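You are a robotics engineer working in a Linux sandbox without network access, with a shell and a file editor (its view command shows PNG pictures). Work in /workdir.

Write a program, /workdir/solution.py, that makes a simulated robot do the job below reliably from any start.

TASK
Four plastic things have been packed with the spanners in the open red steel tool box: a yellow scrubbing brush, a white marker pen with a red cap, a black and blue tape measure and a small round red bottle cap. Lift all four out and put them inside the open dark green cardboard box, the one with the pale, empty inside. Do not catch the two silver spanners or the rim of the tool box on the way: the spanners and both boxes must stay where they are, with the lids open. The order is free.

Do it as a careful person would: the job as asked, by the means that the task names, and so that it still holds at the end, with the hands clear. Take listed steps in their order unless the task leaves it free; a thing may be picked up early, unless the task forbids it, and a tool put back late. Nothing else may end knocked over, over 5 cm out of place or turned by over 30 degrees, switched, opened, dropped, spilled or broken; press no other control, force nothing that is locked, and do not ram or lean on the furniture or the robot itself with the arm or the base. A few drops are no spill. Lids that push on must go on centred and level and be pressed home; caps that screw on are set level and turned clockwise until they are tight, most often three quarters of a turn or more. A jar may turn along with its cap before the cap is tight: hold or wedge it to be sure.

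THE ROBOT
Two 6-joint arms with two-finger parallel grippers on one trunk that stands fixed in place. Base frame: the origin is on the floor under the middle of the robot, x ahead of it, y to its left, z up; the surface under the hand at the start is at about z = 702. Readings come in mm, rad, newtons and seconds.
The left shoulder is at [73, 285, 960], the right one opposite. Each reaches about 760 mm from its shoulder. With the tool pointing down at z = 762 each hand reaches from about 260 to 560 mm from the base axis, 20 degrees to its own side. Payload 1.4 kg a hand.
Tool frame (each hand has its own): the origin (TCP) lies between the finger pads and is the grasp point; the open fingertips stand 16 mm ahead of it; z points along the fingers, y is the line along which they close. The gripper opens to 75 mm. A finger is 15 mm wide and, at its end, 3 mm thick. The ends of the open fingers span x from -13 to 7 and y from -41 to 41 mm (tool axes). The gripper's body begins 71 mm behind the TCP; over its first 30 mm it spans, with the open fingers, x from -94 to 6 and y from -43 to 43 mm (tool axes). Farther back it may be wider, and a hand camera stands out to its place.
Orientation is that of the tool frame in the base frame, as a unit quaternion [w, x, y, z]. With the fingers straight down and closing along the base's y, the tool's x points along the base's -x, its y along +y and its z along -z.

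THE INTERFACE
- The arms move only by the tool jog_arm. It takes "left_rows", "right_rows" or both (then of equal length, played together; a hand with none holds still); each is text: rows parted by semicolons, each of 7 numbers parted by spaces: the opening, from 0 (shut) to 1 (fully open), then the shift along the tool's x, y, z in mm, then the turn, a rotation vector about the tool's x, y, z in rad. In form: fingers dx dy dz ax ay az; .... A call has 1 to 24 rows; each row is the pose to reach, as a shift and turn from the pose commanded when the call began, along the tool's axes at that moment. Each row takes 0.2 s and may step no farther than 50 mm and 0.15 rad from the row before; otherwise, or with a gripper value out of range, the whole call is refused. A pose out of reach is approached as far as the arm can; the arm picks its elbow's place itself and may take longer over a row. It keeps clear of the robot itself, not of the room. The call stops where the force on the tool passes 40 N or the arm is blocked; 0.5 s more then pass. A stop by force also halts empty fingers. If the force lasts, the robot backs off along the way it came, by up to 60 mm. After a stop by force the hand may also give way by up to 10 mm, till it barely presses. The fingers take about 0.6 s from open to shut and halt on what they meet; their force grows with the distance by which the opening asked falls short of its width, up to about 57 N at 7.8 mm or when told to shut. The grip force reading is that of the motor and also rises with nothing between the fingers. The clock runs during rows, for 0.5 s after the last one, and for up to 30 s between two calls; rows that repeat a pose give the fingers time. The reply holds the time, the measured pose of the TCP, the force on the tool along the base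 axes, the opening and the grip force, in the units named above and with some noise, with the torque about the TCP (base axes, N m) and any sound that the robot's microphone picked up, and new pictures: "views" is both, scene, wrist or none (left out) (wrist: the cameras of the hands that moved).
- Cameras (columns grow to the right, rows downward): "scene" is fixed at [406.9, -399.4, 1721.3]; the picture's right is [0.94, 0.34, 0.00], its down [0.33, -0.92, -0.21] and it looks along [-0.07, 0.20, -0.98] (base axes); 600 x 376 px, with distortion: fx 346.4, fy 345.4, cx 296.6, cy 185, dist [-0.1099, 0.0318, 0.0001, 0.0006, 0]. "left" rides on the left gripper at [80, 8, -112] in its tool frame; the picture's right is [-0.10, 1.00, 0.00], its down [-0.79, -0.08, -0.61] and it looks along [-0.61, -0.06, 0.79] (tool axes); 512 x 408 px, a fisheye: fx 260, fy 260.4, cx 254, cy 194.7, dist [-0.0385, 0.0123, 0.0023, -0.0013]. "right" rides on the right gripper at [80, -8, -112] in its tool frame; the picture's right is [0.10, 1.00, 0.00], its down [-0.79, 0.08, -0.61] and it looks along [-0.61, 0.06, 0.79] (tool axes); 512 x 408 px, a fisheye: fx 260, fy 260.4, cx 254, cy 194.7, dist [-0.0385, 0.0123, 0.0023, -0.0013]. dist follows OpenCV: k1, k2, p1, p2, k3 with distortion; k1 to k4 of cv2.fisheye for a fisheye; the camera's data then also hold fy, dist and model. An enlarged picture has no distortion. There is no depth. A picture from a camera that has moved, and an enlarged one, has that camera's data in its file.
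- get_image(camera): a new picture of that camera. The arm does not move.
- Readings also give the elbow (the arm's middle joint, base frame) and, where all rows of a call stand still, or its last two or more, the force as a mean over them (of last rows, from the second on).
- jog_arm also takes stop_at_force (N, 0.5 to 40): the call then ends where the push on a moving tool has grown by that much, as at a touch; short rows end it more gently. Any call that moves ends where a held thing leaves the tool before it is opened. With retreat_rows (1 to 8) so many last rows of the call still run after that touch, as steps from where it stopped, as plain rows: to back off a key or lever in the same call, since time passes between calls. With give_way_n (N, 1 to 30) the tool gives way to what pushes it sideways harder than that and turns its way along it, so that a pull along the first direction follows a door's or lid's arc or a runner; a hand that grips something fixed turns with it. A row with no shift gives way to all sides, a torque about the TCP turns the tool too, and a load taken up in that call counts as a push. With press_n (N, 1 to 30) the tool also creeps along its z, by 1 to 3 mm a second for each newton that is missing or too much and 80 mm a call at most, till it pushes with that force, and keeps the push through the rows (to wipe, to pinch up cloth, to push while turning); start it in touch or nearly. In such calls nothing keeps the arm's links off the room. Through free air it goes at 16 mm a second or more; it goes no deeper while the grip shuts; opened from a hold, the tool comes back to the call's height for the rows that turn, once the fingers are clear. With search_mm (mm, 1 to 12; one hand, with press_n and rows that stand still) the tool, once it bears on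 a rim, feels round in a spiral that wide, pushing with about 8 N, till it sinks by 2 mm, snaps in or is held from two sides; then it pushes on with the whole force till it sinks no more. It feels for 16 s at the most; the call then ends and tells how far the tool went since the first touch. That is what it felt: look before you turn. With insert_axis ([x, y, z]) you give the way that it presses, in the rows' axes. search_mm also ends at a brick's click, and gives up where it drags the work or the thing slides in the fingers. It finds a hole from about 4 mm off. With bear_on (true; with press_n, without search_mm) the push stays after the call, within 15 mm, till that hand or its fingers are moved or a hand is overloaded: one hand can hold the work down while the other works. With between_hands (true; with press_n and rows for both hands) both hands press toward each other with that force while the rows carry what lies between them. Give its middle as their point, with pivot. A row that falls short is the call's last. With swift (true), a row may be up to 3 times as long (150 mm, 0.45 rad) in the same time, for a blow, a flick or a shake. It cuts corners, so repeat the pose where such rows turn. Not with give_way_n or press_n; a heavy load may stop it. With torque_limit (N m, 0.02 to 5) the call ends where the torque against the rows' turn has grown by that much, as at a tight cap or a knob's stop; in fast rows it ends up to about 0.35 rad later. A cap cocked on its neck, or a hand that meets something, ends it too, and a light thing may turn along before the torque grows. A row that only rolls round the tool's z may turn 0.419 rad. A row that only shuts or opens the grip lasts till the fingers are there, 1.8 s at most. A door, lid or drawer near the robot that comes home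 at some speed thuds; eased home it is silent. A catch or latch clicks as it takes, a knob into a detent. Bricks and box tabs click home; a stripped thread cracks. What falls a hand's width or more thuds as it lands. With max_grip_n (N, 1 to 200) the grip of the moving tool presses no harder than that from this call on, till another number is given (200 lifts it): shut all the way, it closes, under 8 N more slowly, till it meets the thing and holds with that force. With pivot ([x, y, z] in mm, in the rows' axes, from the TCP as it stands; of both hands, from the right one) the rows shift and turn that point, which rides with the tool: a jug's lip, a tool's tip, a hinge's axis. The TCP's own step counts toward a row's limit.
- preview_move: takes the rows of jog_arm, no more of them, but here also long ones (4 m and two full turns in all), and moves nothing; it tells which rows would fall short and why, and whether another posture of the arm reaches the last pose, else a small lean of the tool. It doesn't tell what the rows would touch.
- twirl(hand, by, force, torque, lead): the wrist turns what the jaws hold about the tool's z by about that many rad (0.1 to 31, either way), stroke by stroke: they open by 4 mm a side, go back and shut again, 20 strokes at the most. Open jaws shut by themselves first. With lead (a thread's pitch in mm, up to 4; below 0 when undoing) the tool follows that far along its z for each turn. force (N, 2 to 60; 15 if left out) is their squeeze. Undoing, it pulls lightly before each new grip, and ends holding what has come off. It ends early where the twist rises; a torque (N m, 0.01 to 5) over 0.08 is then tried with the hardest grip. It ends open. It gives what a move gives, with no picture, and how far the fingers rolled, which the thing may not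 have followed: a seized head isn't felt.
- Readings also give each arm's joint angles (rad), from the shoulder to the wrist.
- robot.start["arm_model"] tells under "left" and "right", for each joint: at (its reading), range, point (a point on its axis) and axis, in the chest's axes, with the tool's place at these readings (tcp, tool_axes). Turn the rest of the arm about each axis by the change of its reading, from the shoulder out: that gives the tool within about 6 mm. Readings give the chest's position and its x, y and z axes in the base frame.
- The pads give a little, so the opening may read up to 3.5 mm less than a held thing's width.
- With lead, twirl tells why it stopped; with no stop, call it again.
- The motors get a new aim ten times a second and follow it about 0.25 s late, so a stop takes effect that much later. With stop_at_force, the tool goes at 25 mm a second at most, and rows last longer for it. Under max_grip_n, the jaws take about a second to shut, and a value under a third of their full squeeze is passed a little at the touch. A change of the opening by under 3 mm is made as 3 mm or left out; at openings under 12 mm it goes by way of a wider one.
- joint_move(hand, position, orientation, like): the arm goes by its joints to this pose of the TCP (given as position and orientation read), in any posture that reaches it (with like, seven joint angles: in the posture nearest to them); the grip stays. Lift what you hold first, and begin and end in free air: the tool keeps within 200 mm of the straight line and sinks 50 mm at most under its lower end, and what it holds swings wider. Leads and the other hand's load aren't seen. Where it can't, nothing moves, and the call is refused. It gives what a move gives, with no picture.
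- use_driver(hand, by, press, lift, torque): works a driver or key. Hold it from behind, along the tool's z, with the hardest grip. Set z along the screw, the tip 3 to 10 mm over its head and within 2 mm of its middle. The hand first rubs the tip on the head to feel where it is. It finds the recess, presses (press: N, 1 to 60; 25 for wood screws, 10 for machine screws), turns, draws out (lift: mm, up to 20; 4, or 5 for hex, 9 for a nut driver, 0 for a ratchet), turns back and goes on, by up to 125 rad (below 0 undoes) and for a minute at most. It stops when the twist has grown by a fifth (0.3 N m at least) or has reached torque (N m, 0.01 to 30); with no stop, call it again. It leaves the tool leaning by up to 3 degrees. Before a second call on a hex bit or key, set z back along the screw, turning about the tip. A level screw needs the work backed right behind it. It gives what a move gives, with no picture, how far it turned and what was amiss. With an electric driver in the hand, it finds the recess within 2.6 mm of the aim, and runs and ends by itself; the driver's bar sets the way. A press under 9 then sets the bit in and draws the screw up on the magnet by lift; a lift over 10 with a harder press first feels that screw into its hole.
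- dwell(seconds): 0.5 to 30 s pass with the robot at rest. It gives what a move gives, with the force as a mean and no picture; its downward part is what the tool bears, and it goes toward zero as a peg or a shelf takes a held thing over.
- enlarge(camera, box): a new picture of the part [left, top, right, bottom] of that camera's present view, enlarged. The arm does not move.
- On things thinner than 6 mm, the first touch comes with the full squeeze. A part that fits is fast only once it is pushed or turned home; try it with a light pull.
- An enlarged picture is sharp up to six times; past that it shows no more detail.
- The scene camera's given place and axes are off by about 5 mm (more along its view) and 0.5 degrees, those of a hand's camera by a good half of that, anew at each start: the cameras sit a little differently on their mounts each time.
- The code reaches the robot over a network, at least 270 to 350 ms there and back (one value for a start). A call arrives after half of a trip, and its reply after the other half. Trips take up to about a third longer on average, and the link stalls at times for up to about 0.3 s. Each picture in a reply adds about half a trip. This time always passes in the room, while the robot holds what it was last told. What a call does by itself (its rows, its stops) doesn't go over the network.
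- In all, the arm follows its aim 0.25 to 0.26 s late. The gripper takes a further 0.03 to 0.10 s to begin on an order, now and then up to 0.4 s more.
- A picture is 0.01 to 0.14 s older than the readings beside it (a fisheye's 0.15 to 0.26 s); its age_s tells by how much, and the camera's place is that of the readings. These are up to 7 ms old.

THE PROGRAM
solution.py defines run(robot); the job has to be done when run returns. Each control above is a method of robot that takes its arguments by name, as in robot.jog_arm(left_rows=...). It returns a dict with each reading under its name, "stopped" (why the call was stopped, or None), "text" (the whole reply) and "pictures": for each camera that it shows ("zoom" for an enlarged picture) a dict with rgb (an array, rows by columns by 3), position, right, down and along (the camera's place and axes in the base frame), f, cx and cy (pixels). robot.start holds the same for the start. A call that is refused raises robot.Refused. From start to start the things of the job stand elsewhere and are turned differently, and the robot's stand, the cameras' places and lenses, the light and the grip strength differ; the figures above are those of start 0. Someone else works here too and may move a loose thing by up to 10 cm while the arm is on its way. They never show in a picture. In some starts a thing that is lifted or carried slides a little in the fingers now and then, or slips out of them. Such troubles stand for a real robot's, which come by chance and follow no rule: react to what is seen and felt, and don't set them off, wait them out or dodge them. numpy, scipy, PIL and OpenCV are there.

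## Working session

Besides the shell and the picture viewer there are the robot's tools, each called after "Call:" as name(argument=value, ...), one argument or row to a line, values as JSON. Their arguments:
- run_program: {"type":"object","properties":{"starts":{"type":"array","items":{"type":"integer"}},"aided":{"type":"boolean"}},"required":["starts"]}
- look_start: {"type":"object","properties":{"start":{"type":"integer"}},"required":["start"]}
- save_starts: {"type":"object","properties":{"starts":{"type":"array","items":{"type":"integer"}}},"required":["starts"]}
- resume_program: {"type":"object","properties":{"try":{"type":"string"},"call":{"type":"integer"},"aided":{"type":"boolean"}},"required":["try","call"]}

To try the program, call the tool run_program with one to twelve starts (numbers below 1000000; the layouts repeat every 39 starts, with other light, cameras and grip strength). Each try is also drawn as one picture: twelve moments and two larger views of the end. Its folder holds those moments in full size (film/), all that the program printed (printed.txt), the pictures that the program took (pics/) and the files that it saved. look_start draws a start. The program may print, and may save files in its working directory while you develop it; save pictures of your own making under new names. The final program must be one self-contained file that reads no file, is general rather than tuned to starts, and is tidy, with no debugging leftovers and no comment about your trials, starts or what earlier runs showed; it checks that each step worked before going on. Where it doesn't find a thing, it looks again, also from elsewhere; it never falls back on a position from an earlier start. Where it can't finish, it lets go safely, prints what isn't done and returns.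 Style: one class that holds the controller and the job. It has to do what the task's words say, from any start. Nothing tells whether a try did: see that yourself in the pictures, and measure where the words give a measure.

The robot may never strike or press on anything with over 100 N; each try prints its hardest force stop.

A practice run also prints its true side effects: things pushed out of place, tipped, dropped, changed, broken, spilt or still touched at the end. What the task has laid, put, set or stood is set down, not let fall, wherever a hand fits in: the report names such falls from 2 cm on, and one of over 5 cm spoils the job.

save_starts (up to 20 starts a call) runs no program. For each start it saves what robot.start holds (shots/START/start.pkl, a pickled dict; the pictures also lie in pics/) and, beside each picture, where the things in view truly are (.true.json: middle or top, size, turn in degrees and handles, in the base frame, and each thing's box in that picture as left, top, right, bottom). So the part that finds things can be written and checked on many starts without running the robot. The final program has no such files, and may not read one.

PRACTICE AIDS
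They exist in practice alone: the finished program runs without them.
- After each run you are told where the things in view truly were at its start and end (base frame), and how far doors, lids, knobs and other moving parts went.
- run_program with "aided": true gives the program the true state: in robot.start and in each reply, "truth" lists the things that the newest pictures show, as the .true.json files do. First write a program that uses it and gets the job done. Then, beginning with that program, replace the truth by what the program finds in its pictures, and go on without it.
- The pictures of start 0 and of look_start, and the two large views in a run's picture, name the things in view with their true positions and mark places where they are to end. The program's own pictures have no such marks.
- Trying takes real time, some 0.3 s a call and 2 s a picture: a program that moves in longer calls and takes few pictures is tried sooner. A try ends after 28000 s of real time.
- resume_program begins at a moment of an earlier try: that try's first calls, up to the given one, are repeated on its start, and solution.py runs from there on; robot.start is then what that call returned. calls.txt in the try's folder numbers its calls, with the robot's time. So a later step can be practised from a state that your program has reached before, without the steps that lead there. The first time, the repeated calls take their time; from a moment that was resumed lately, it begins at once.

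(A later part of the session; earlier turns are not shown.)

```bash
cd /workdir && cat src/c_ctrl.py && cat src/d_plan.py
```

```text
# -------------------------------------------------------------------------------------------------- the job

FRICTION = np.array([3, 10, 4, 4, 5, 6]) / 1000     # how far each joint trails its aim, in rad
ARM_DOUBT = np.r_[np.array([1.5, 1.2, 1.2, 2.5, 2.5, 3]) * DEG, 10, 10, 4]
NUDGE = 4.0         # gap credited to things in the green box, where a nudge does no harm
AWKWARD = 17        # the cost of a grasp beyond which it is worth shifting the thing first


class Job:
    """The controller and the job. A step that goes wrong raises RuntimeError, and the job takes stock anew."""

    def __init__(self, robot):
        self.robot, self.reading = robot, robot.start
        self.boxes, self.things, self.charts, self.arms = {}, {}, {}, {}
        self.bottles, self.first_scene = [], None
        self.failures = dict.fromkeys(TO_MOVE, 0)
        for hand in HANDS:
            mount = inverse(self.read_pose(hand)) @ view_of(robot.start['pictures'][hand]).pose
            self.arms[hand] = Record(
                aim=self.read_joints(hand), sense=np.zeros(6), grip=1.0, mount=mount, drift=0.2,
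                error=np.zeros(9), doubt=np.diag(ARM_DOUBT ** 2), seen_at=None, held=None)

    # ------------------------------------------------------------------------------------- where the arms are

    def read_pose(self, hand):
        T = shift(*self.reading[hand + '_position'])
        T[:3, :3] = Rotation.from_quat(np.roll(self.reading[hand + '_orientation'], -1)).as_matrix()
        return T

    def read_joints(self, hand):
        return joints_for(hand, self.read_pose(hand))

    def tool(self, hand, error=None):
        """The tool's true pose: the readings, put right by six joint offsets and a shift."""
        error = self.arms[hand].error if error is None else error
        return shift(*error[6:]) @ tool_pose(hand, self.read_joints(hand) + error[:6])

    def joints(self, hand):
        return joints_for(hand, self.tool(hand))

    def opening(self, hand):
        return self.reading[hand + '_opening']

    # ------------------------------------------------------------------------------------------------ moving

    def jog(self, hand, aims, **options):
        """One call that takes the commanded pose through these joint angles."""
        arm = self.arms[hand]
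        steps = inverse(tool_pose(hand, arm.aim)) @ tool_pose(hand, aims)
        rows = '; '.join(' '.join(f'{value:.5f}' for value in (arm.grip, *twist_of(T))) for T in steps)
        self.reading = self.robot.jog_arm(**{hand + '_rows': rows}, **options)
        arm.aim = aims[-1]
        if self.reading['stopped']:
            arm.aim, arm.drift = self.read_joints(hand), 1.0
            raise RuntimeError(f'the {hand} arm was stopped: {self.reading["stopped"]}')

    def lead(self, hand, q):
        """How far the aim has to lead these joint angles, against friction and the load's weight."""
        arm = self.arms[hand]
        return FRICTION * arm.sense + (SHAPES[arm.held.name].weight * sag(hand, q) if arm.held else 0)

    def rows_along(self, hand, path, room, speed):
        """Readings to pass through, one for each row: short steps where it is tight, and a rest at the end."""
        error, path = self.arms[hand].error, resample(path, 3)
        stride = speed if room is None else np.clip(0.8 * room(path).min(1), 7, speed)[1:]
        path = joints_for(hand, shift(*-error[6:]) @ tool_pose(hand, path)) - error[:6]
        tools = tool_pose(hand, path)
        moves = np.array([twist_of(T) for T in inverse(tools[:-1]) @ tools[1:]])
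        sweep = np.max([np.linalg.norm(moves[:, :3], axis=1), np.linalg.norm(moves[:, 3:], axis=1) * 300,
                        np.abs(np.diff(path, axis=0) * LEVER).max(1) / 2], axis=0)
        clock = np.r_[0, np.cumsum(sweep / stride)]
        ticks = np.linspace(0, clock[-1], int(clock[-1]) + 2)
        ticks = np.r_[ticks[1:-1], ticks[-1] - 0.3 * ticks[1], ticks[-1], ticks[-1]]
        return np.stack([np.interp(ticks, clock, column) for column in path.T], 1)

    def follow(self, hand, path, room=None, speed=40.0, look=False):
        """Move along a path of true joint angles. With look, the last reply holds the hand's picture."""
        arm, before = self.arms[hand], self.read_joints(hand)
        rows = self.rows_along(hand, path, room, speed)
        trim = arm.aim - before - self.lead(hand, before)
        parts = np.array_split(rows, (len(rows) + 23) // 24)
        for part in parts:
            aims, travel = [], 0.0
            for q in part:
                step, before = q - before, q
                travel += np.linalg.norm(step * LEVER)
                arm.sense = np.clip(arm.sense + np.where(np.abs(step) * LEVER > 0.25, step / 0.0015, 0), -1, 1)
                trim = trim * np.exp(-np.linalg.norm(step * LEVER) / 40)
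                aims.append(q + self.lead(hand, q) + trim)
            views = {'views': 'wrist'} if look and part is parts[-1] else {}
            self.jog(hand, self.ease_in(hand, np.array(aims)), **views)
            off = (tool_pose(hand, before) - self.read_pose(hand))[:3, 3]
            if np.linalg.norm(off) > 30:
                raise RuntimeError(f'the {hand} arm is {np.linalg.norm(off):.0f} mm off its path')
            if travel > 80:     # after a stop the commanded pose is known only roughly, and is learnt anew
                arm.aim = arm.aim - arm.drift * (before - self.read_joints(hand))
                arm.drift = max(arm.drift / (1 + arm.drift), 0.05)

    def ease_in(self, hand, aims):
        """Shorten any row that would be too long a step from the one before."""
        before = self.arms[hand].aim
        for aim in aims:
            step = twist_of(inverse(tool_pose(hand, before)) @ tool_pose(hand, aim))
            excess = max(np.linalg.norm(step[:3]) / 47, np.linalg.norm(step[3:]) / 0.14, 1)
            aim[:] = before = before + (aim - before) / excess
        return aims

    def settle(self, hand, q, tolerance=1.5):
        """Correct what friction and sag have left, until the fingertips stand at their goal."""
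        for _ in range(3):
            if np.linalg.norm((self.tool(hand) - tool_pose(hand, q))[:3, 3]) < tolerance:
                break
            self.follow(hand, [self.joints(hand), q], speed=8)

    def set_grip(self, hand, opening, **options):
        self.arms[hand].grip = float(np.clip(opening / FULL_OPENING, 0, 1))
        self.jog(hand, self.arms[hand].aim[None], **options)

    def go(self, hand, q, target=None, look=False):
        room = self.room_now(hand, target)
        self.follow(hand, self.route(hand, self.joints(hand), q, room), room, look=look)

    def approach(self, hand, path, room, look):
        """Follow the path, with a few stops on its last stretch. At each, look(picture) tells the goal anew."""
        for distance in (170, 90, 35):
            path = resample(path, 3)
            steps = np.linalg.norm(np.diff(tool_pose(hand, path)[:, :3, 3], axis=0), axis=1)
            stop, tight = np.searchsorted(np.cumsum(steps), steps.sum() - np.array([distance, 90]))
            if distance > 90 and (stop == 0 or room(path[stop:tight + 1]).min() > 18):
                continue
            self.follow(hand, path[:stop + 2], room, look=True)
            goal, room = look(self.reading['pictures'][hand])
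            path = self.bend(hand, path[stop + 1:], goal, room)
        return path, room

    def park(self, hand, target=None):
        if np.abs(self.read_joints(hand) - PARKED).max() > 0.25:
            self.go(hand, PARKED, target)

    # ------------------------------------------------------------------------------------------ room to move

    def surroundings(self, hand, without=()):
        """Everything that this arm must keep off, as solids."""
        level = FLOOR if len(self.boxes) == 2 else 910      # keep high until the bench has been mapped
        solids = [solid(shift(), (-2000, -2000, 0), (2000, 2000, level), tag='floor')] + TRUNK
        for name, T in self.boxes.items():
            solids += BOXES[name].solids(T)
        for name, T in self.things.items():
            if name not in without:
                solids += thing_solids(name, T, 'packed' if self.place_of(T) == 'card' else name)
        for T in self.bottles:
            solids += thing_solids('bottle', T)
        return solids + (arm_solids(other_than(hand), self.joints(other_than(hand))) if hand else [])

    def room(self, hand, opening, solids, load=None, target=None, floor=6.0):
        """A function from joint angles to the gap left to each solid. load: balls that ride with the tool.
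        Gaps that are narrow on purpose (to the floor, to the target) are credited with an allowance."""
        balls = hand_balls(hand, opening) + ([load] if load is not None else [])
        tags = np.array([s.tag for s in solids])
        allowance = np.zeros((4 + len(balls), len(solids)), np.float32)
        allowance[0, tags == 'trunk'] = FAR
        allowance[4, tags == 'floor'] = floor
        allowance[4:6, tags == target] = 8
        allowance[8:, tags == 'floor'] = floor + 3
        allowance[8:, np.isin(tags, TO_MOVE + ('card',))] = 5
        allowance[4:, tags == 'packed'] = NUDGE
        allowance[8:, tags == 'packed'] = NUDGE + 5

        def measure(q):
            links = link_poses(hand, np.atleast_2d(q))
            groups = list(zip(links, LINK_BALLS)) + [(links[-1], b) for b in balls]
            return np.minimum(gaps(groups, solids) + allowance, FAR).min(1)
        return measure

    def room_now(self, hand, target=None):
        """The room for the hand as it is, with what it holds."""
        arm = self.arms[hand]
        if arm.held:
            return self.room(hand, arm.held.hold.width, self.surroundings(hand), balls_of(arm.held.name, arm.held.carried))
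        return self.room(hand, arm.grip * FULL_OPENING, self.surroundings(hand), target=target)

    def slack(self, hand, q):
        """How far these true joint angles are from the nearest limit of the readings."""
        q = q - self.arms[hand].error[:6]
        return np.minimum(q - LIMITS[:, 0], LIMITS[:, 1] - q).min(-1)

    def rate(self, hand, tools, room):
        """Joint angles for the tool poses and what it costs to stand there (infinite where it can't be done)."""
        q = joints_for(hand, tools)
        slack = self.slack(hand, q)
        cost = np.full(len(q), np.inf)
        able = slack > 0.06
        if able.any():
            gap = room(q[able])
            cost[able] = np.where(gap.min(1) > 5, risk(gap).sum(1) + (0.12 / slack[able]) ** 2, np.inf)
        return q, cost

    # --------------------------------------------------------------------------------------------------- paths

    def way_out(self, hand, q, room):
        """Steps from a tight spot up into open space, by a beam search that keeps the gaps wide."""
        trails, costs = q[None, None], np.zeros(1)
        for _ in range(32):
            if room(trails[0, -1]).min() > 32:
                break
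            parent = np.arange(240) % len(trails)
            step = RANDOM.normal(size=(240, 6)) * [4, 4, 3, 2 * DEG, 2 * DEG, 2.5 * DEG] + [0, 0, 7, 0, 0, 0]
            step[:len(trails)] = [0, 0, 9, 0, 0, 0]
            s = step.T
            tools = shift(*s[:3]) @ tool_pose(hand, trails[parent, -1]) @ turn(0, s[3]) @ turn(1, s[4]) @ turn(2, s[5])
            new = joints_for(hand, tools)
            slack = self.slack(hand, new)
            cost = (0.7 * costs[parent] + risk(room(new)).sum(1) + (0.08 / np.maximum(slack, 0.002)) ** 2
                    - 0.04 * s[2])
            best = np.argsort(cost)[:16]
            trails, costs = np.concatenate([trails[parent[best]], new[best, None]], 1), cost[best]
        return trails[0]

    def bridge(self, hand, start, goal, room):
        """A route between two open spots, by trees grown from both ends; None if none is found."""
        need = min(room(start).min() - 1, room(goal).min() - 1, 24)
        trees = [[[start]], [[goal]]]

        def grow(tree, aim):
            route = min(tree, key=lambda r: np.linalg.norm((r[-1] - aim) * LEVER))
            line = resample([route[-1], aim], 14)[1:]
            free = np.cumprod((room(line).min(1) > need) & (self.slack(hand, line) > 0)).sum()
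            tree += [route + [line[i]] for i in range(free - 1, -1, -5)]
            return route + [line[free - 1]] if free else route, free == len(line)

        for attempt in range(1500):
            side = attempt % 2
            spread = RANDOM.normal(size=6) * [0.4, 0.5, 0.4, 0.5, 0.4, 0.5] * RANDOM.uniform(0.2, 1.3)
            aim = start + RANDOM.uniform() * (goal - start) + spread - [0, 0.3, 0, 0.15, 0, 0]
            route = grow(trees[side], aim)[0] if attempt else [start]
            back, met = grow(trees[1 - side], route[-1])
            if met:
                return np.array(back + route[::-1] if side else route + back[::-1])
            need = max(need * 0.998, min(need, 8))
        return None

    def relax(self, hand, path, room, rounds, loaded=False):
        """Pull the path short and smooth while pushing it away from obstacles and joint limits."""
        if loaded:
            fence = ConvexHull(np.vstack([self.footprints(), tool_pose(hand, path[0])[:2, 3]])).equations
            up = tool_pose(hand, path[0])[2, :3]

        def field(q):
            cost = risk(room(q), 22).sum(1) + (0.08 / np.maximum(self.slack(hand, q), 0.01)) ** 2
            if loaded:      # carry over the boxes, and upright
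                tools = tool_pose(hand, q)
                beyond = (tools[:, :2, 3] @ fence[:, :2].T + fence[:, 2]).max(1) + 40
                cost += (np.maximum(beyond, 0) / 35) ** 2 + 4 * (1 - tools[:, 2, :3] @ up)
            return cost

        def total(p):
            links = np.linalg.norm(np.diff(p, axis=0) * LEVER, axis=1)
            return field(p[1:-1]).sum() + (links ** 2).sum() / 200, room((p[1:] + p[:-1]) / 2).min()

        stride = 4.0
        for i in range(rounds):
            if i % 10 == 0:
                path = resample(path, 10)
                n = len(path) - 2
                if n < 1:
                    break
                second = 2 * np.eye(n) - np.eye(n, k=1) - np.eye(n, k=-1)
                smoother = np.linalg.inv(second + 0.1 * np.eye(n))
                cost, tightest = total(path)
                stride = max(stride, 2.0)
            probes = path[1:-1, None] + np.vstack([np.zeros(6), np.diag(0.7 / LEVER)])
            values = field(probes.reshape(-1, 6)).reshape(n, 7)
            slope = (values[:, 1:] - values[:, :1]) / 0.7 - np.diff(path * LEVER, 2, axis=0) / 100
            slope /= np.maximum(np.linalg.norm(slope, axis=1, keepdims=True) / 0.4, 1)
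            step = smoother @ slope
            trial = path.copy()
            trial[1:-1] -= stride * step / max(np.linalg.norm(step, axis=1).max(), 1e-6) / LEVER
            trial_cost, trial_tightest = total(trial)
            if trial_cost < cost and trial_tightest > min(tightest - 0.5, 6):
                path, cost, tightest, stride = trial, trial_cost, trial_tightest, min(stride * 1.4, 14)
            else:
                stride *= 0.5
        return path

    def route(self, hand, start, goal, room, loaded=False):
        """A clear path in true joint angles."""
        ends = min(room(start).min(), room(goal).min())
        line = resample([start, goal], 5)
        if len(line) < 30 and room(line).min() > min(ends - 2, 8):
            return self.relax(hand, line, room, 30)
        for _ in range(2):
            head, tail = self.way_out(hand, start, room), self.way_out(hand, goal, room)
            middle = self.bridge(hand, head[-1], tail[-1], room)
            if middle is not None:
                path = self.relax(hand, np.vstack([head, middle, tail[::-1]]), room, 100, loaded)
                if room(resample(path, 4)).min() > min(ends - 2, 5):
                    return path
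        raise RuntimeError(f'no clear path for the {hand} arm')

    def bend(self, hand, path, goal, room):
        """The path, changed to end at a new goal."""
        bent = resample(path + np.linspace(0, 1, len(path))[:, None] * (goal - path[-1]), 3)
        if np.abs((goal - path[-1]) * LEVER).max() < 1:
            return bent
        bent = self.relax(hand, bent, room, 20)
        if room(resample(bent, 4)).min() > min(room(goal).min() - 2, room(bent[0]).min() - 2, 5):
            return bent
        return self.route(hand, bent[0], goal, room)

    # ------------------------------------------------------------------------------------- grasps and places

    def grasps(self, name, T, hand, without=()):
        """The good ways for this hand to take the thing at T, best first."""
        solids = self.surroundings(None, (*without, name)) + thing_solids(name, T)
        level = level_of(name, T)
        found = []
        for h in SHAPES[name].holds:
            axis, point = T[:3, :3] @ h.axis, apply(T, h.point)[0]
            if abs(axis[2]) > 0.5:
                continue
            opening = min(h.width + 24, FULL_OPENING)
            flip, skew, roll, pitch = grid((-90, 90), h.skews, h.rolls, range(-50, 31, 10)) * DEG
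            tools, squared = (shift(*point) @ turn(2, np.arctan2(axis[1], axis[0]) + flip + a) @ DOWN @ turn(0, b)
                              @ turn(1, pitch) @ shift(1, 0, -6) for a, b in ((skew, roll), (0, roll * (not h.flat))))
            tips = hand_balls(hand, opening)[0]
            rise = level + 1.5 - (apply(tools, tips)[..., 2] - tips[:, 3]).min(1)
            rise = shift(z=rise if point[2] < level + 14 else np.maximum(rise, 0))
            tools, carried = rise @ tools, inverse(rise @ squared) @ T      # the pads square the thing as they shut
            q, cost = self.rate(hand, tools, self.room(hand, opening, solids, target=name, floor=FAR))
            cost += (h.cost + (pitch / (40 * DEG)) ** 2 + (skew / (9 * DEG)) ** 2
                     + 2 * (roll / max(max(h.rolls) * DEG, 0.1)) ** 2)
            found += [Record(name=name, hand=hand, hold=h, opening=opening, tool=tools[i], q=q[i], cost=cost[i],
                             carried=carried[i], origin=T) for i in np.flatnonzero(np.isfinite(cost))]
        return sorted(found, key=lambda g: g.cost)

    def choice_of_grasps(self, name, T, without=()):
        """For each hand a few good grasps that differ."""
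        choice = []
        for hand in HANDS:
            kept = []
            for g in self.grasps(name, T, hand, without):
                apart = [np.abs(twist_of(inverse(k.carried) @ g.carried) / [18, 18, 18, 0.3, 0.3, 0.3]).max() for k in kept]
                if len(kept) < 5 and min(apart, default=2) > 1:
                    g.cost += self.arms[hand].seen_at is None
                    kept.append(g)
            choice += kept
        return sorted(choice, key=lambda g: g.cost)

    def spots(self, name, T, box, solids, rise):
        """Poses in which the thing, lying as it does at T, fits on the floor of a box, and what each costs."""
        lying, half = turn(2, -yaw_of(T)) @ T, np.array(BOXES[box].half) - [10, 7]
        lying[:3, 3] = 0
        poses, steps = [], (18, 7) if box == 'card' else (18, 25)
        for yaw in np.arange(0, 360, SHAPES[name].yaw_step if box == 'card' else 30) * DEG:
            outline = apply(turn(2, yaw) @ lying, corners_of(name))[:, :2]
            low, high = -half - outline.min(0), half - outline.max(0)
            x, y = grid(*[np.linspace(a, b, int((b - a) / step) + 2) for a, b, step in zip(low, high, steps)])
            poses.append(self.boxes[box] @ planar(x, y, yaw) @ lying)
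        poses = set_down(name, np.concatenate(poses), FLOOR + rise)
        solids = [s for s in solids if s.tag != 'floor']
        gap = gaps([(poses, filling_of(name))], solids)[:, 0]
        free = RANDOM.permutation(np.flatnonzero(gap.min(1) > 0))[:200]
        return poses[free], risk(gap[free] + [5 + 2 * (s.tag == 'packed') for s in solids]).sum(1)

    def placings(self, grasps, poses, costs, solids, leans=(0, -10, 10)):
        """For each pose of the thing, the cheapest of the grasps that can set it down there."""
        best, lowest = {}, np.full(len(poses), np.inf)
        for g, lean in product(grasps, leans):
            extra = g.cost + abs(lean) / 5
            todo = np.flatnonzero(lowest > costs + extra + 1)
            if len(todo):
                things = poses[todo] @ inverse(g.carried) @ turn(1, lean * DEG) @ g.carried
                things = set_down(g.name, things, level_of(g.name, poses[todo]))
                tools = things @ inverse(g.carried)
                q, cost = self.rate(g.hand, tools, self.room(g.hand, g.hold.width + 12, solids, floor=FAR))
                cost += costs[todo] + extra + 0.15 * np.abs(q - g.q).max(1)
                for k in np.flatnonzero(cost < lowest[todo]):
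                    best[todo[k]] = Record(grasp=g, thing=poses[todo[k]], tool=tools[k], q=q[k], cost=cost[k])
                    lowest[todo[k]] = cost[k]
        return sorted(best.values(), key=lambda p: p.cost)

    def options(self, name, T, box, without=(), rise=0):
        """Ways to move the thing from T into a box, best first."""
        solids = self.surroundings(None, (*without, name))
        grasps = self.choice_of_grasps(name, T, without)
        return self.placings(grasps, *self.spots(name, T, box, solids, rise), solids)

    def leave_room(self, options, later):
        """The option that is cheapest once the things that come later have been fitted in as well."""
        names, lists = [options[0].grasp.name], [options]
        for name in later:
            ways = self.options(name, self.things[name], 'card', names) if name in self.things else []
            if not ways or ways[0].grasp.cost > AWKWARD:      # it will be shifted to where it is easy to take
                ways = self.options(name, set_down(name, self.boxes['card'], FLOOR), 'card', names)
            if ways:
                names, lists = names + [name], lists + [ways]

        def hindrance(first, second):
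            ways = lists[second]
            solids = [s for way in lists[first] for s in thing_solids(names[first], way.thing)]
            tools, grasp = np.array([way.tool for way in ways]), ways[0].grasp
            groups = [(np.array([way.thing for way in ways]), filling_of(names[second]) - [0, 0, 0, 3])]
            groups += [(tools, balls) for balls in hand_balls(grasp.hand, grasp.hold.width + 12)[:3]]
            gap = gaps(groups, solids).reshape(len(ways), len(groups), len(lists[first]), -1).min((1, 3)).T + NUDGE
            return risk(gap) + 100 * (gap < 7.5)

        order = sorted(range(len(names)), key=lambda i: len(lists[i]))
        picks, costs = np.zeros((1, 0), int), np.zeros(1)
        for n, i in enumerate(order):
            total = costs[:, None] + [way.cost for way in lists[i]]
            for column, j in enumerate(order[:n]):
                total += (hindrance(j, i) if j < i else hindrance(i, j).T)[picks[:, column]]
            rows, new = np.unravel_index(np.argsort(total, axis=None)[:6000], total.shape)
            picks, costs = np.c_[picks[rows], new], total[rows, new]
        DEBUG('pack', [(names[i][:4], round(lists[i][k].cost, 1)) for i, k in zip(order, picks[0])], costs[0])
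        return options[picks[0, order.index(0)]]

    def pushes(self, name, hand):
        """Straight, level pushes with shut fingers that the hand has room for, and where each leaves the thing."""
        T, count = self.things[name], 6000
        balls, body = np.vstack(hand_balls(hand, 0)[:2]), thing_solids(name, shift())
        size = np.ptp(corners_of(name)[:, 0]) / 2
        heading, aside, yaw, roll, pitch, length = RANDOM.uniform(
            (-np.pi, -0.85, -np.pi, -0.95, -0.7, 25), (np.pi, 0.85, np.pi, 0.95, 0.7, 60), (count, 6)).T
        ahead = np.c_[np.cos(heading), np.sin(heading), 0 * heading]
        tools = (planar(*T[:2, 3], heading) @ shift(y=aside * size * (name not in ROUND)) @ turn(2, yaw) @ DOWN
                 @ turn(0, roll) @ turn(1, pitch) @ shift(z=8 - TIP))
        tools = shift(z=level_of(name, T) + 6 - (apply(tools, balls)[..., 2] - balls[:, 3]).min(1)) @ tools

        def gap_to(things, tools):
            return gaps([(inverse(things) @ tools, balls)], body).min((1, 2))

        for _ in range(22):     # back off until the fingers stand clear behind the thing
            tools = shift(*(-3 * ahead * (gap_to(T, tools) < 6)[:, None]).T) @ tools
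        room = self.room(hand, 0, self.surroundings(None, (name,)) + thing_solids(name, T), target=name, floor=FAR)
        q, cost = self.rate(hand, tools, room)
        room = self.room(hand, 0, self.surroundings(None, (name,)), floor=FAR)
        best = np.argsort(cost)[:min(500, np.isfinite(cost).sum())]
        if not len(best):
            return []
        tools, q, cost, ahead, length = (a[best] for a in (tools, q, cost, ahead, length))
        cost += np.max([self.rate(hand, shift(*(ahead.T * length * part)) @ tools, room)[1] for part in (0.5, 1)], 0)
        things, others = np.tile(T, (len(q), 1, 1)), [s for s in self.surroundings(None, (name,)) if s.tag != 'floor']
        for step in range(1, 31):       # the thing gives way to the fingers, sliding and turning
            now, middle = shift(*(ahead.T * length * step / 30)) @ tools, shift(*things[:, :3, 3].T)
            gap = gap_to(things, now)
            slope = np.array([gap_to(middle @ planar(*nudge) @ inverse(middle) @ things, now) - gap
                              for nudge in np.diag([0.5, 0.5, 0.5 / (0.6 * size)])]) / 0.5
            way = slope + 0.6 * np.linalg.norm(slope[:2], axis=0) * ahead.T
            way *= np.minimum(np.maximum(-gap, 0) / np.maximum((way * slope).sum(0), 0.05), 4)
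            things = middle @ planar(way[0], way[1], way[2] / (0.6 * size)) @ inverse(middle) @ things
            if step % 10 == 0:
                cost += risk(gaps([(things, balls_of(name, shift()))], others).min((1, 2))) / 3
        return [Record(name=name, hand=hand, tool=tools[i], q=q[i], stroke=ahead[i] * length[i], thing=things[i],
                       cost=cost[i] / 2) for i in np.flatnonzero(np.isfinite(cost))]

    def best_shift(self, name, within):
        """A push, or a move within the tool box, after which the thing is easier to take; None if none costs less."""
        T = self.things[name]
        hands = {way.grasp.hand for way in self.options(name, set_down(name, self.boxes['card'], FLOOR), 'card')} or HANDS
        shifts = self.options(name, T, 'steel') + [push for hand in HANDS for push in self.pushes(name, hand)]
        size, tried, best = np.ptp(corners_of(name)[:, 0]) / 2 * (name not in ROUND), [T], None
        lowest = 1.5 * within
        for way in sorted(shifts, key=lambda way: way.cost):
            apart = [np.hypot(np.linalg.norm((way.thing - other)[:2, 3]), size * np.linalg.norm((way.thing - other)[:2, 0]))
                     for other in tried]
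            if len(tried) <= 24 and way.cost < min(within, lowest - 2) and min(apart) > 14 + size / 6:
                tried.append(way.thing)
                after = min([g.cost for hand in hands for g in self.grasps(name, way.thing, hand)], default=np.inf)
                total = way.cost + min(after, 40 - apart[0] / 10)
                if total < lowest:
                    best, lowest = way, total
                    way.after = after
        return best

    def viewpoint(self, hand, points):
        """Joint angles of a roomy pose from which the hand's camera sees most of the points, and that share."""
        solids, arm = self.surroundings(hand), self.arms[hand]
        yaw, roll, pitch, far = RANDOM.uniform((-np.pi, -0.8, -0.8, 210), (np.pi, 0.8, 0.8, 380), (3000, 4)).T
        tools = (shift(*points[RANDOM.integers(len(points), size=3000)].T) @ turn(2, yaw) @ DOWN @ turn(0, roll)
                 @ turn(1, pitch) @ shift(0.26 * far - 80, 0, 112 - 0.97 * far))
        room = self.room(hand, FULL_OPENING, solids)
        q, cost = self.rate(hand, tools, lambda q: room(q) - (12 if arm.seen_at is None else 0))
        cost += 0.3 * np.abs(q - self.joints(hand)).max(1) + far / 400
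        points = points[RANDOM.permutation(len(points))[:150]]
        options = [(np.inf, None, 0)]
        for i in np.argsort(cost)[:min(150, np.isfinite(cost).sum())]:
            view = Record(pose=tools[i] @ arm.mount, lens=self.robot.start['pictures'][hand])
            share = in_sight(view, points, solids + hand_solids(tools[i], FULL_OPENING)).mean()
            options.append((cost[i] - 6 * share, q[i], share))
        return min(options, key=lambda option: option[0])[1:]
```

```bash
cd /workdir && cat src/e_look.py && cat src/f_act.py
```

```text
    # ------------------------------------------------------------------------- where the hand truly is

    def hand_view(self, hand, picture):
        view = view_of(picture)
        view.pose = self.tool(hand) @ self.arms[hand].mount
        return view

    def blockers(self, hand, without=()):
        """What may stand between this hand's camera and the floor."""
        tool, held = self.tool(hand), self.arms[hand].held
        return (self.surroundings(hand, without)[1:] + hand_solids(tool, self.opening(hand))
                + (thing_solids(held.name, tool @ held.carried) if held and held.name not in without else []))

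    def doubt_now(self, hand):
        """The covariance of the arm's error, which grows with the change of posture since the last look."""
        arm = self.arms[hand]
        moved = 0 if arm.seen_at is None else np.linalg.norm((self.read_joints(hand) - arm.seen_at) * LEVER)
        return arm.doubt + np.diag((ARM_DOUBT * (0.03 + min(moved / 1600, 0.25))) ** 2)

    def fit_arm(self, hand, picture, points, uv, prior, doubt):
        """The arm's error that best explains why the points show at uv, and the doubt that is left."""
        arm, view = self.arms[hand], view_of(picture)

        def shown(error):
            view.pose = self.tool(hand, error) @ arm.mount
            return pixels(view, points).ravel()

        error = arm.error
        for _ in range(5):
            now = shown(error)
            slope = np.array([shown(error + step) - now for step in np.diag(ARM_DOUBT / 50)]).T / (ARM_DOUBT / 50)
            miss = uv.ravel() - now
            weight = min(25 / len(points), 1) / (1 + (miss / max(2 * np.median(np.abs(miss)), 1.5)) ** 2)
            left = inverse((slope.T * weight) @ slope + inverse(doubt))
            error = error + left @ ((slope.T * weight) @ miss + inverse(doubt) @ (prior - error))
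        return error, left

    def register(self, hand, picture, chart):
        """Put the arm's error right by matching the ground in the picture with a chart of it. False if it fails."""
        arm, q = self.arms[hand], self.read_joints(hand)
        prior, doubt = arm.error, self.doubt_now(hand)
        for step, size, reach in ((2.5, 8, 20 if arm.seen_at is None else 11), (1.8, 8, 5), (1.25, 10, 3)):
            view = self.hand_view(hand, picture)
            old = sheet_of(chart.view, chart.frame, chart.half, step, chart.blockers)
            new = sheet_of(view, chart.frame, chart.half, step, self.blockers(hand))
            points, seen = matches(old, new, size, reach)
            agree = np.zeros(len(points), bool)
            if len(points) >= 8:
                agree = cv2.findHomography(points[:, :2], seen[:, :2], cv2.RANSAC, 1.3 * step)[1].ravel() > 0
            if agree.sum() < 14:
                arm.error = prior
                DEBUG('register failed', step, len(points), agree.sum())
                return False
            arm.error, left = self.fit_arm(hand, picture, points[agree], pixels(view, seen[agree]), prior, doubt)
        arm.doubt, arm.seen_at = left, q
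        DEBUG('register', agree.sum(), (self.tool(hand) - self.tool(hand, prior))[:3, 3])
        return True

    def watch_box(self, hand, picture):
        """Put the arm's error right by the edges of the green box."""
        arm, q, T = self.arms[hand], self.read_joints(hand), self.boxes['card']
        view, box = self.hand_view(hand, picture), BOXES['card']
        seen, share = trace(view, box.edges, T, self.blockers(hand), (14, 14, 10, 8))
        points = box.edges[0, ::6]
        DEBUG('box', (seen - T)[:3, 3], share)
        if share < 0.7 or np.linalg.norm(apply(seen, points) - apply(T, points), axis=1).max() > 28:
            return False
        points = points[framed(view, pixels(view, apply(seen, points)))]
        arm.error, arm.doubt = self.fit_arm(hand, picture, apply(T, points), pixels(view, apply(seen, points)),
                                            arm.error, self.doubt_now(hand))
        arm.seen_at = q
        return True

    def watch_things(self, hand, picture, target):
        """Check the plastic things near the target against where they are believed to be."""
        view, place = self.hand_view(hand, picture), self.place_of(self.things[target])
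        for name, T in list(self.things.items()):
            if name in TO_MOVE and self.place_of(T) == place:
                seen = recheck(view, name, T, self.blockers(hand, (name,)), -0.1 if name == target else -0.5)
                if seen is None or np.linalg.norm((seen - T)[:2, 3]) > 15:
                    raise RuntimeError(f'the {name} is not where it was')
                if name == target:
                    self.things[name] = seen

    def watch_load(self, hand, picture):
        """See how the thing sits between the pads now: it may have slid or turned."""
        held, tool = self.arms[hand].held, self.tool(hand)
        facing = tool @ shift(z=20) @ turn(1, np.pi - 0.5)
        sheet = sheet_of(self.hand_view(hand, picture), facing, (130, 110), 1.5, hand_solids(tool, self.opening(hand)))
        shape = SHAPES[held.name]
        shape = Record(clues=shape.clues[-1:], parts=[(np.ravel(tone)[-1:].tolist(), part) for tone, part in shape.parts])
        score, spread = scorer(sheet, shape), np.array([5, 4, 8 * DEG, 6 * DEG if held.name == 'brush' else DEG])
        area = (paint(shape, onto(sheet, tool @ held.carried, corners_of(held.name)), 0, sheet.seen.shape[::-1])[..., 0]
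                * sheet.seen).sum() * sheet.step ** 2

        def carried(p):
            return shift(p[..., 0], 0, p[..., 1]) @ turn(1, p[..., 2]) @ turn(0, p[..., 3]) @ held.carried

        def value(p):
            return score(tool @ carried(p)) / max(area, 500) - 0.03 * np.linalg.norm(p / spread, axis=1)

        best, top = climb(value, np.zeros(4), spread, 10, 48)
        DEBUG('load', best / [1, 1, DEG, DEG], value(np.zeros((1, 4)))[0], top)
        if top > value(np.zeros((1, 4)))[0] + 0.08:
            held.carried = carried(best)

    # ------------------------------------------------------------------------------------- mapping the bench

    def picture(self, camera):
        return self.robot.get_image(camera=camera)['pictures'][camera]

    def zoom(self, points):
        """An enlarged view of the scene round these points."""
        scene = view_of(self.robot.start['pictures']['scene'])
        uv, size = pixels(scene, points), np.array(scene.rgb.shape[1::-1])
        uv = uv[(uv > -99).all(1)]
        box = np.r_[np.clip(uv.min(0), 0, size - 40), np.clip(uv.max(0) + 1, 40, size)]
        return view_of(self.robot.enlarge(camera='scene', box=[int(v) for v in box])['pictures']['zoom'])

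    def robot_solids(self):
        return TRUNK + [s for hand in HANDS for s in arm_solids(hand, self.joints(hand))]

    def footprints(self):
        return np.vstack([apply(T, oblong(*BOXES[name].half, 0))[:, :2] for name, T in self.boxes.items()])

    def place_of(self, T):
        for name, box in self.boxes.items():
            if (np.abs((inverse(box) @ T)[:2, 3]) < BOXES[name].half).all():
                return name
        return 'bench'

    def set_out(self):
        """Find the tool box, whose lid stands high; park the arms; fit each hand's camera to its fingers."""
        scene = view_of(self.robot.start['pictures']['scene'])
        steel = find_box(bench_sheet(scene, self.robot_solids()), BOXES['steel'])
        if steel is not None:
            self.boxes['steel'] = steel
        for hand in HANDS:
            self.park(hand)
            view = view_of(self.picture(hand))
            view.pose = self.arms[hand].mount
            fingers, share = trace(view, FINGER_EDGES, shift(), [], (6, 6, 6, 0.3))
            DEBUG('fingers', fingers[:3, 3], share)
            if share > 0.6 and np.abs(fingers[:3, 3]).max() < 12:
                self.arms[hand].mount = inverse(fingers) @ view.pose

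    def map_box(self, name, scene):
        """Fit the box where it was last seen, or else search the whole bench for it."""
        box, old = BOXES[name], self.boxes.get(name)
        others = [s for other, T in self.boxes.items() if other != name for s in BOXES[other].solids(T)]
        for attempt in range(name not in self.charts, 3):
            T = find_box(bench_sheet(scene, self.robot_solids()), box) if attempt else old
            if T is None:
                continue
            view = self.zoom(apply(T, box.frame))
            blockers, guess = self.robot_solids() + others, T
            for spread in (12, 5):
                T, share = trace(view, box.edges, T, blockers + box.solids(T @ shift(z=-3)), (spread, spread, 0, spread))
            DEBUG('map', name, attempt, T[:2, 3], yaw_of(T) / DEG, share)
            if share > 0.72 and (attempt or np.abs(apply(T, box.frame) - apply(guess, box.frame)).max() < 8):
                break
        else:
            raise RuntimeError(f'the {name} box is not to be seen')
        if attempt:
            for thing, pose in self.things.items():
                if self.place_of(pose) == name:
                    self.things[thing] = T @ inverse(old) @ pose
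        self.boxes[name] = T
        self.charts[name] = Record(view=view, frame=T @ shift(z=FLOOR), half=box.half, suspect=None)

    def map_bench(self, scene):
        """Chart the bench round the boxes. A stray thing can only be where it has changed, or out of sight."""
        low, high = self.footprints().min(0) - 170, self.footprints().max(0) + 170
        frame, half = shift(*(low + high) / 2, BENCH), (high - low) / 2
        before, now = (sheet_of(view, frame, half, 4.0, self.surroundings(None)[1:]) for view in (self.first_scene, scene))
        change = blur(np.abs(np.log((now.rgb + 10) / (before.rgb + 10))).max(-1), 1) > 0.2
        self.charts['bench'] = Record(view=self.zoom(apply(frame, oblong(*half, 0))), frame=frame, half=half,
                                      suspect=cv2.dilate(np.float32(change | (now.seen == 0)), np.ones((9, 9))))

    def find_bottles(self, scene):
        """Tall bottles beside the boxes, which the arms must keep off."""
        self.bottles = []
        while len(self.bottles) < 3:
            sheet = bench_sheet(scene, self.robot_solids() + self.surroundings(None)[1:] + [
                solid(self.boxes['steel'], (-200, -125, BENCH), (200, 170, 800))], 800.0)
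            T = hunt(sheet, 'bottle', BENCH)
            if T is None:
                break
            self.bottles.append(T)

    def seek(self, place, view, blockers):
        """Hunt in this view of a place for the things that are missing."""
        chart = self.charts[place]
        for name in TO_FIND:
            if name not in self.things and (name in TO_MOVE or place == 'steel'):
                frame = chart.frame @ shift(z=np.ptp(corners_of(name)[:, 2]) / 2)
                known = [s for other, T in self.things.items() for s in thing_solids(other, T)]
                sheet = sheet_of(view, frame, chart.half, 1.0 if place in BOXES else 2.0, blockers + known)
                if chart.suspect is not None:
                    sheet.seen *= cv2.resize(chart.suspect, sheet.seen.shape[::-1])
                T = hunt(sheet, name, chart.frame[2, 3])
                if T is not None and self.place_of(T) == place:
                    self.things[name] = T
                    DEBUG('found', name, place, T[:3, 3], yaw_of(T) / DEG, T[2, 2])
        chart.blockers = self.robot_solids() + self.surroundings(None)[1:]

    def missing(self):
        return [name for name in TO_MOVE if name not in self.things]

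    def survey(self):
        """Park the arms and find out where everything is now."""
        for hand in HANDS:
            self.park(hand)
        scene = view_of(self.picture('scene'))
        for name in ('card', 'steel'):
            self.map_box(name, scene)
        if self.first_scene is None:
            self.first_scene = scene
            self.find_bottles(scene)
        self.charts.pop('bench', None)
        if any(self.place_of(T) == 'bench' for T in self.things.values()):
            self.map_bench(scene)
        for name, T in list(self.things.items()):
            blockers = self.robot_solids() + self.surroundings(None, (name,))[1:]
            self.things[name] = recheck(self.charts[self.place_of(T)].view, name, T, blockers)
            if self.things[name] is None:
                del self.things[name]
        fixtures = self.robot_solids() + self.surroundings(None, TO_FIND)[1:]
        for place in ('steel', 'card', 'bench'):
            if place == 'bench' and place not in self.charts and self.missing() and scene is not self.first_scene:
                self.map_bench(scene)
            if place in self.charts:
                self.seek(place, self.charts[place].view, fixtures)
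        for place in self.charts:
            self.look_round(place)

    def floor_points(self, place):
        chart = self.charts[place]
        return apply(chart.frame, grid(*[np.arange(20 - h, h - 19, 15) for h in chart.half], (10,)).T)

    def look_round(self, place):
        """Look for missing things with a hand's camera, in the parts of a place that the scene camera can't see."""
        chart, points = self.charts[place], self.floor_points(place)
        if place == 'bench':
            points = points[[self.place_of(shift(*point)) == place for point in points]]
        points = points[~in_sight(chart.view, points, chart.blockers)]
        for _ in range(3):
            if not self.missing() or len(points) < 3:
                return
            hand, q, share = max(((hand, *self.viewpoint(hand, points)) for hand in HANDS), key=lambda v: v[2])
            if not share:
                return
            self.get_bearings(hand)
            self.park(other_than(hand))
            self.go(hand, q, look=True)
            picture = self.reading['pictures'][hand]
            if self.watch_box(hand, picture) if place == 'card' else self.register(hand, picture, chart):
                view = self.hand_view(hand, picture)
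                self.seek(place, view, self.blockers(hand, TO_FIND))
                points = points[~in_sight(view, points, self.blockers(hand))]

    def get_bearings(self, hand):
        """Before an arm first works close to things, learn its error from a roomy look into the tool box."""
        chart, points = self.charts['steel'], self.floor_points('steel')
        for _ in range(3):
            if self.arms[hand].seen_at is not None:
                return
            self.park(other_than(hand))
            q = self.viewpoint(hand, points[in_sight(chart.view, points, chart.blockers)])[0]
            if q is not None:
                self.go(hand, q, look=True)
                self.register(hand, self.reading['pictures'][hand], chart)
        if self.arms[hand].seen_at is None:
            raise RuntimeError(f'the {hand} hand does not see where it is')

    # ------------------------------------------------------------------------------------- taking and putting

    def holds(self, hand):
        held = self.arms[hand].held
        return held is not None and 0.55 * held.hold.width < self.opening(hand) < held.hold.width + 7

    def reach_for(self, name, hand, tool, path):
        """Bring the hand to the tool pose, which is meant for the thing where it is believed to be now."""
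        chart = self.charts[self.place_of(self.things[name])]
        relative, sights = inverse(self.things[name]) @ tool, []

        def look(picture):
            sights.append(self.register(hand, picture, chart))
            if sights[-1]:
                self.watch_things(hand, picture, name)
            elif not any(sights) and len(sights) > 1:
                raise RuntimeError(f'the {hand} hand does not see where it is')
            now = self.things[name]
            if name in ROUND and now[2, 2] > 0.9:
                now = shift(*(now - tool @ inverse(relative))[:3, 3]) @ tool @ inverse(relative)
            q, room = joints_for(hand, now @ relative), self.room_now(hand, name)
            if room(q).min() < 2:
                raise RuntimeError(f'there is no room at the {name}')
            return q, room

        path, room = self.approach(hand, path, self.room_now(hand, name), look)
        self.follow(hand, path, room, speed=12)
        self.settle(hand, path[-1])

    def take(self, grasp, path):
        hand, name = grasp.hand, grasp.name
        self.reach_for(name, hand, grasp.tool, path)
        self.set_grip(hand, 0, max_grip_n=SHAPES[name].force)
        self.arms[hand].held = grasp
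        grasp.origin = self.things.pop(name)
        DEBUG('grip', name, self.opening(hand))
        if not self.holds(hand):
            self.let_go(hand, grasp.origin)
            raise RuntimeError(f'the {hand} hand did not get hold of the {name}')

    def put(self, hand, thing, path):
        """Carry what the hand holds along the path and set it down at the pose thing."""
        held, place = self.arms[hand].held, self.place_of(thing)

        def look(picture):
            if not self.holds(hand):
                raise RuntimeError(f'the {held.name} has slipped out of the hand')
            if place != 'card':
                self.register(hand, picture, self.charts[place])
            elif not self.watch_box(hand, picture):
                raise RuntimeError('the green box is not where it was')
            self.watch_load(hand, picture)
            ways = self.placings([held], thing[None], np.zeros(1), self.surroundings(hand), (0, -7, 7, -15, 15, -25, 25))
            if not ways:
                raise RuntimeError(f'there is no room to set the {held.name} down')
            return ways[0].q, self.room_now(hand)

        path, room = self.approach(hand, path, self.room_now(hand), look)
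        goal = tool_pose(hand, path[-1])
        path = resample(path, 2)
        above = path[:max((tool_pose(hand, path)[:, 2, 3] > goal[2, 3] + 7).sum(), 2)]
        self.follow(hand, above, room, speed=12)
        self.settle(hand, above[-1], 2.5)
        self.follow(hand, [above[-1], joints_for(hand, shift(z=-2) @ goal)], speed=6)
        if not self.holds(hand):
            raise RuntimeError(f'the {held.name} has slipped out of the hand')
        self.let_go(hand, thing)

    def let_go(self, hand, thing):
        """Open the fingers, with the thing at that pose, and take the hand away."""
        arm = self.arms[hand]
        held, arm.held = arm.held, None
        self.things[held.name] = thing
        self.set_grip(hand, max(held.hold.width, self.opening(hand)) + 12)
        self.park(hand, 'packed' if self.place_of(thing) == 'card' else held.name)

    def move(self, way):
        """Take a thing and set it down elsewhere. Both paths are planned first, so as not to linger with it."""
        grasp, hand = way.grasp, way.grasp.hand
        self.get_bearings(hand)
        self.park(other_than(hand))
        self.set_grip(hand, grasp.opening)
        load = balls_of(grasp.name, grasp.carried)
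        room = self.room(hand, grasp.hold.width, self.surroundings(hand, (grasp.name,)), load)
        carry = self.route(hand, grasp.q, way.q, room, loaded=True)
        self.take(grasp, self.route(hand, self.joints(hand), grasp.q, self.room_now(hand, grasp.name)))
        fade = np.clip(1 - np.arange(len(carry)) / 8, 0, 1)[:, None]
        self.put(hand, way.thing, carry + fade * (self.joints(hand) - carry[0]))

    def free_hands(self):
        """After a mishap: set down again, where it was taken, what a hand still holds."""
        for hand, arm in self.arms.items():
            if self.holds(hand):
                room = self.room_now(hand)
                goal = joints_for(hand, arm.held.origin @ inverse(arm.held.carried))
                self.put(hand, arm.held.origin, self.route(hand, self.joints(hand), goal, room, loaded=True))
            arm.held = None

    # ----------------------------------------------------------------------------------------------- the job

    def left_over(self):
        return [name for name in TO_MOVE if name not in self.things or self.place_of(self.things[name]) != 'card']

    def advance(self):
        """Take the next step toward getting one more thing into the green box."""
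        todo = sorted(self.left_over(), key=lambda name: self.failures[name] // 3)
        for name in todo:
            if name not in self.things:
                continue
            self.failures[name] += 1
            options = self.options(name, self.things[name], 'card')
            if options:
                way = self.leave_room(options, [other for other in todo if other != name])
                DEBUG('move', name, way.grasp.hand, way.grasp.cost, way.cost)
                return self.move(way)
        raise RuntimeError('no way is open to ' + ', '.join(todo))

    def run(self):
        self.set_out()
        for _ in range(9):
            try:
                self.free_hands()
                self.survey()
                if not self.left_over():
                    break
                self.advance()
            except (RuntimeError, self.robot.Refused) as trouble:
                print('Taking stock anew:', trouble)
        print('Not in the green box: ' + ', '.join(self.left_over()) if self.left_over() else 'All four are in the green box.')


def run(robot):
    Job(robot).run()
```

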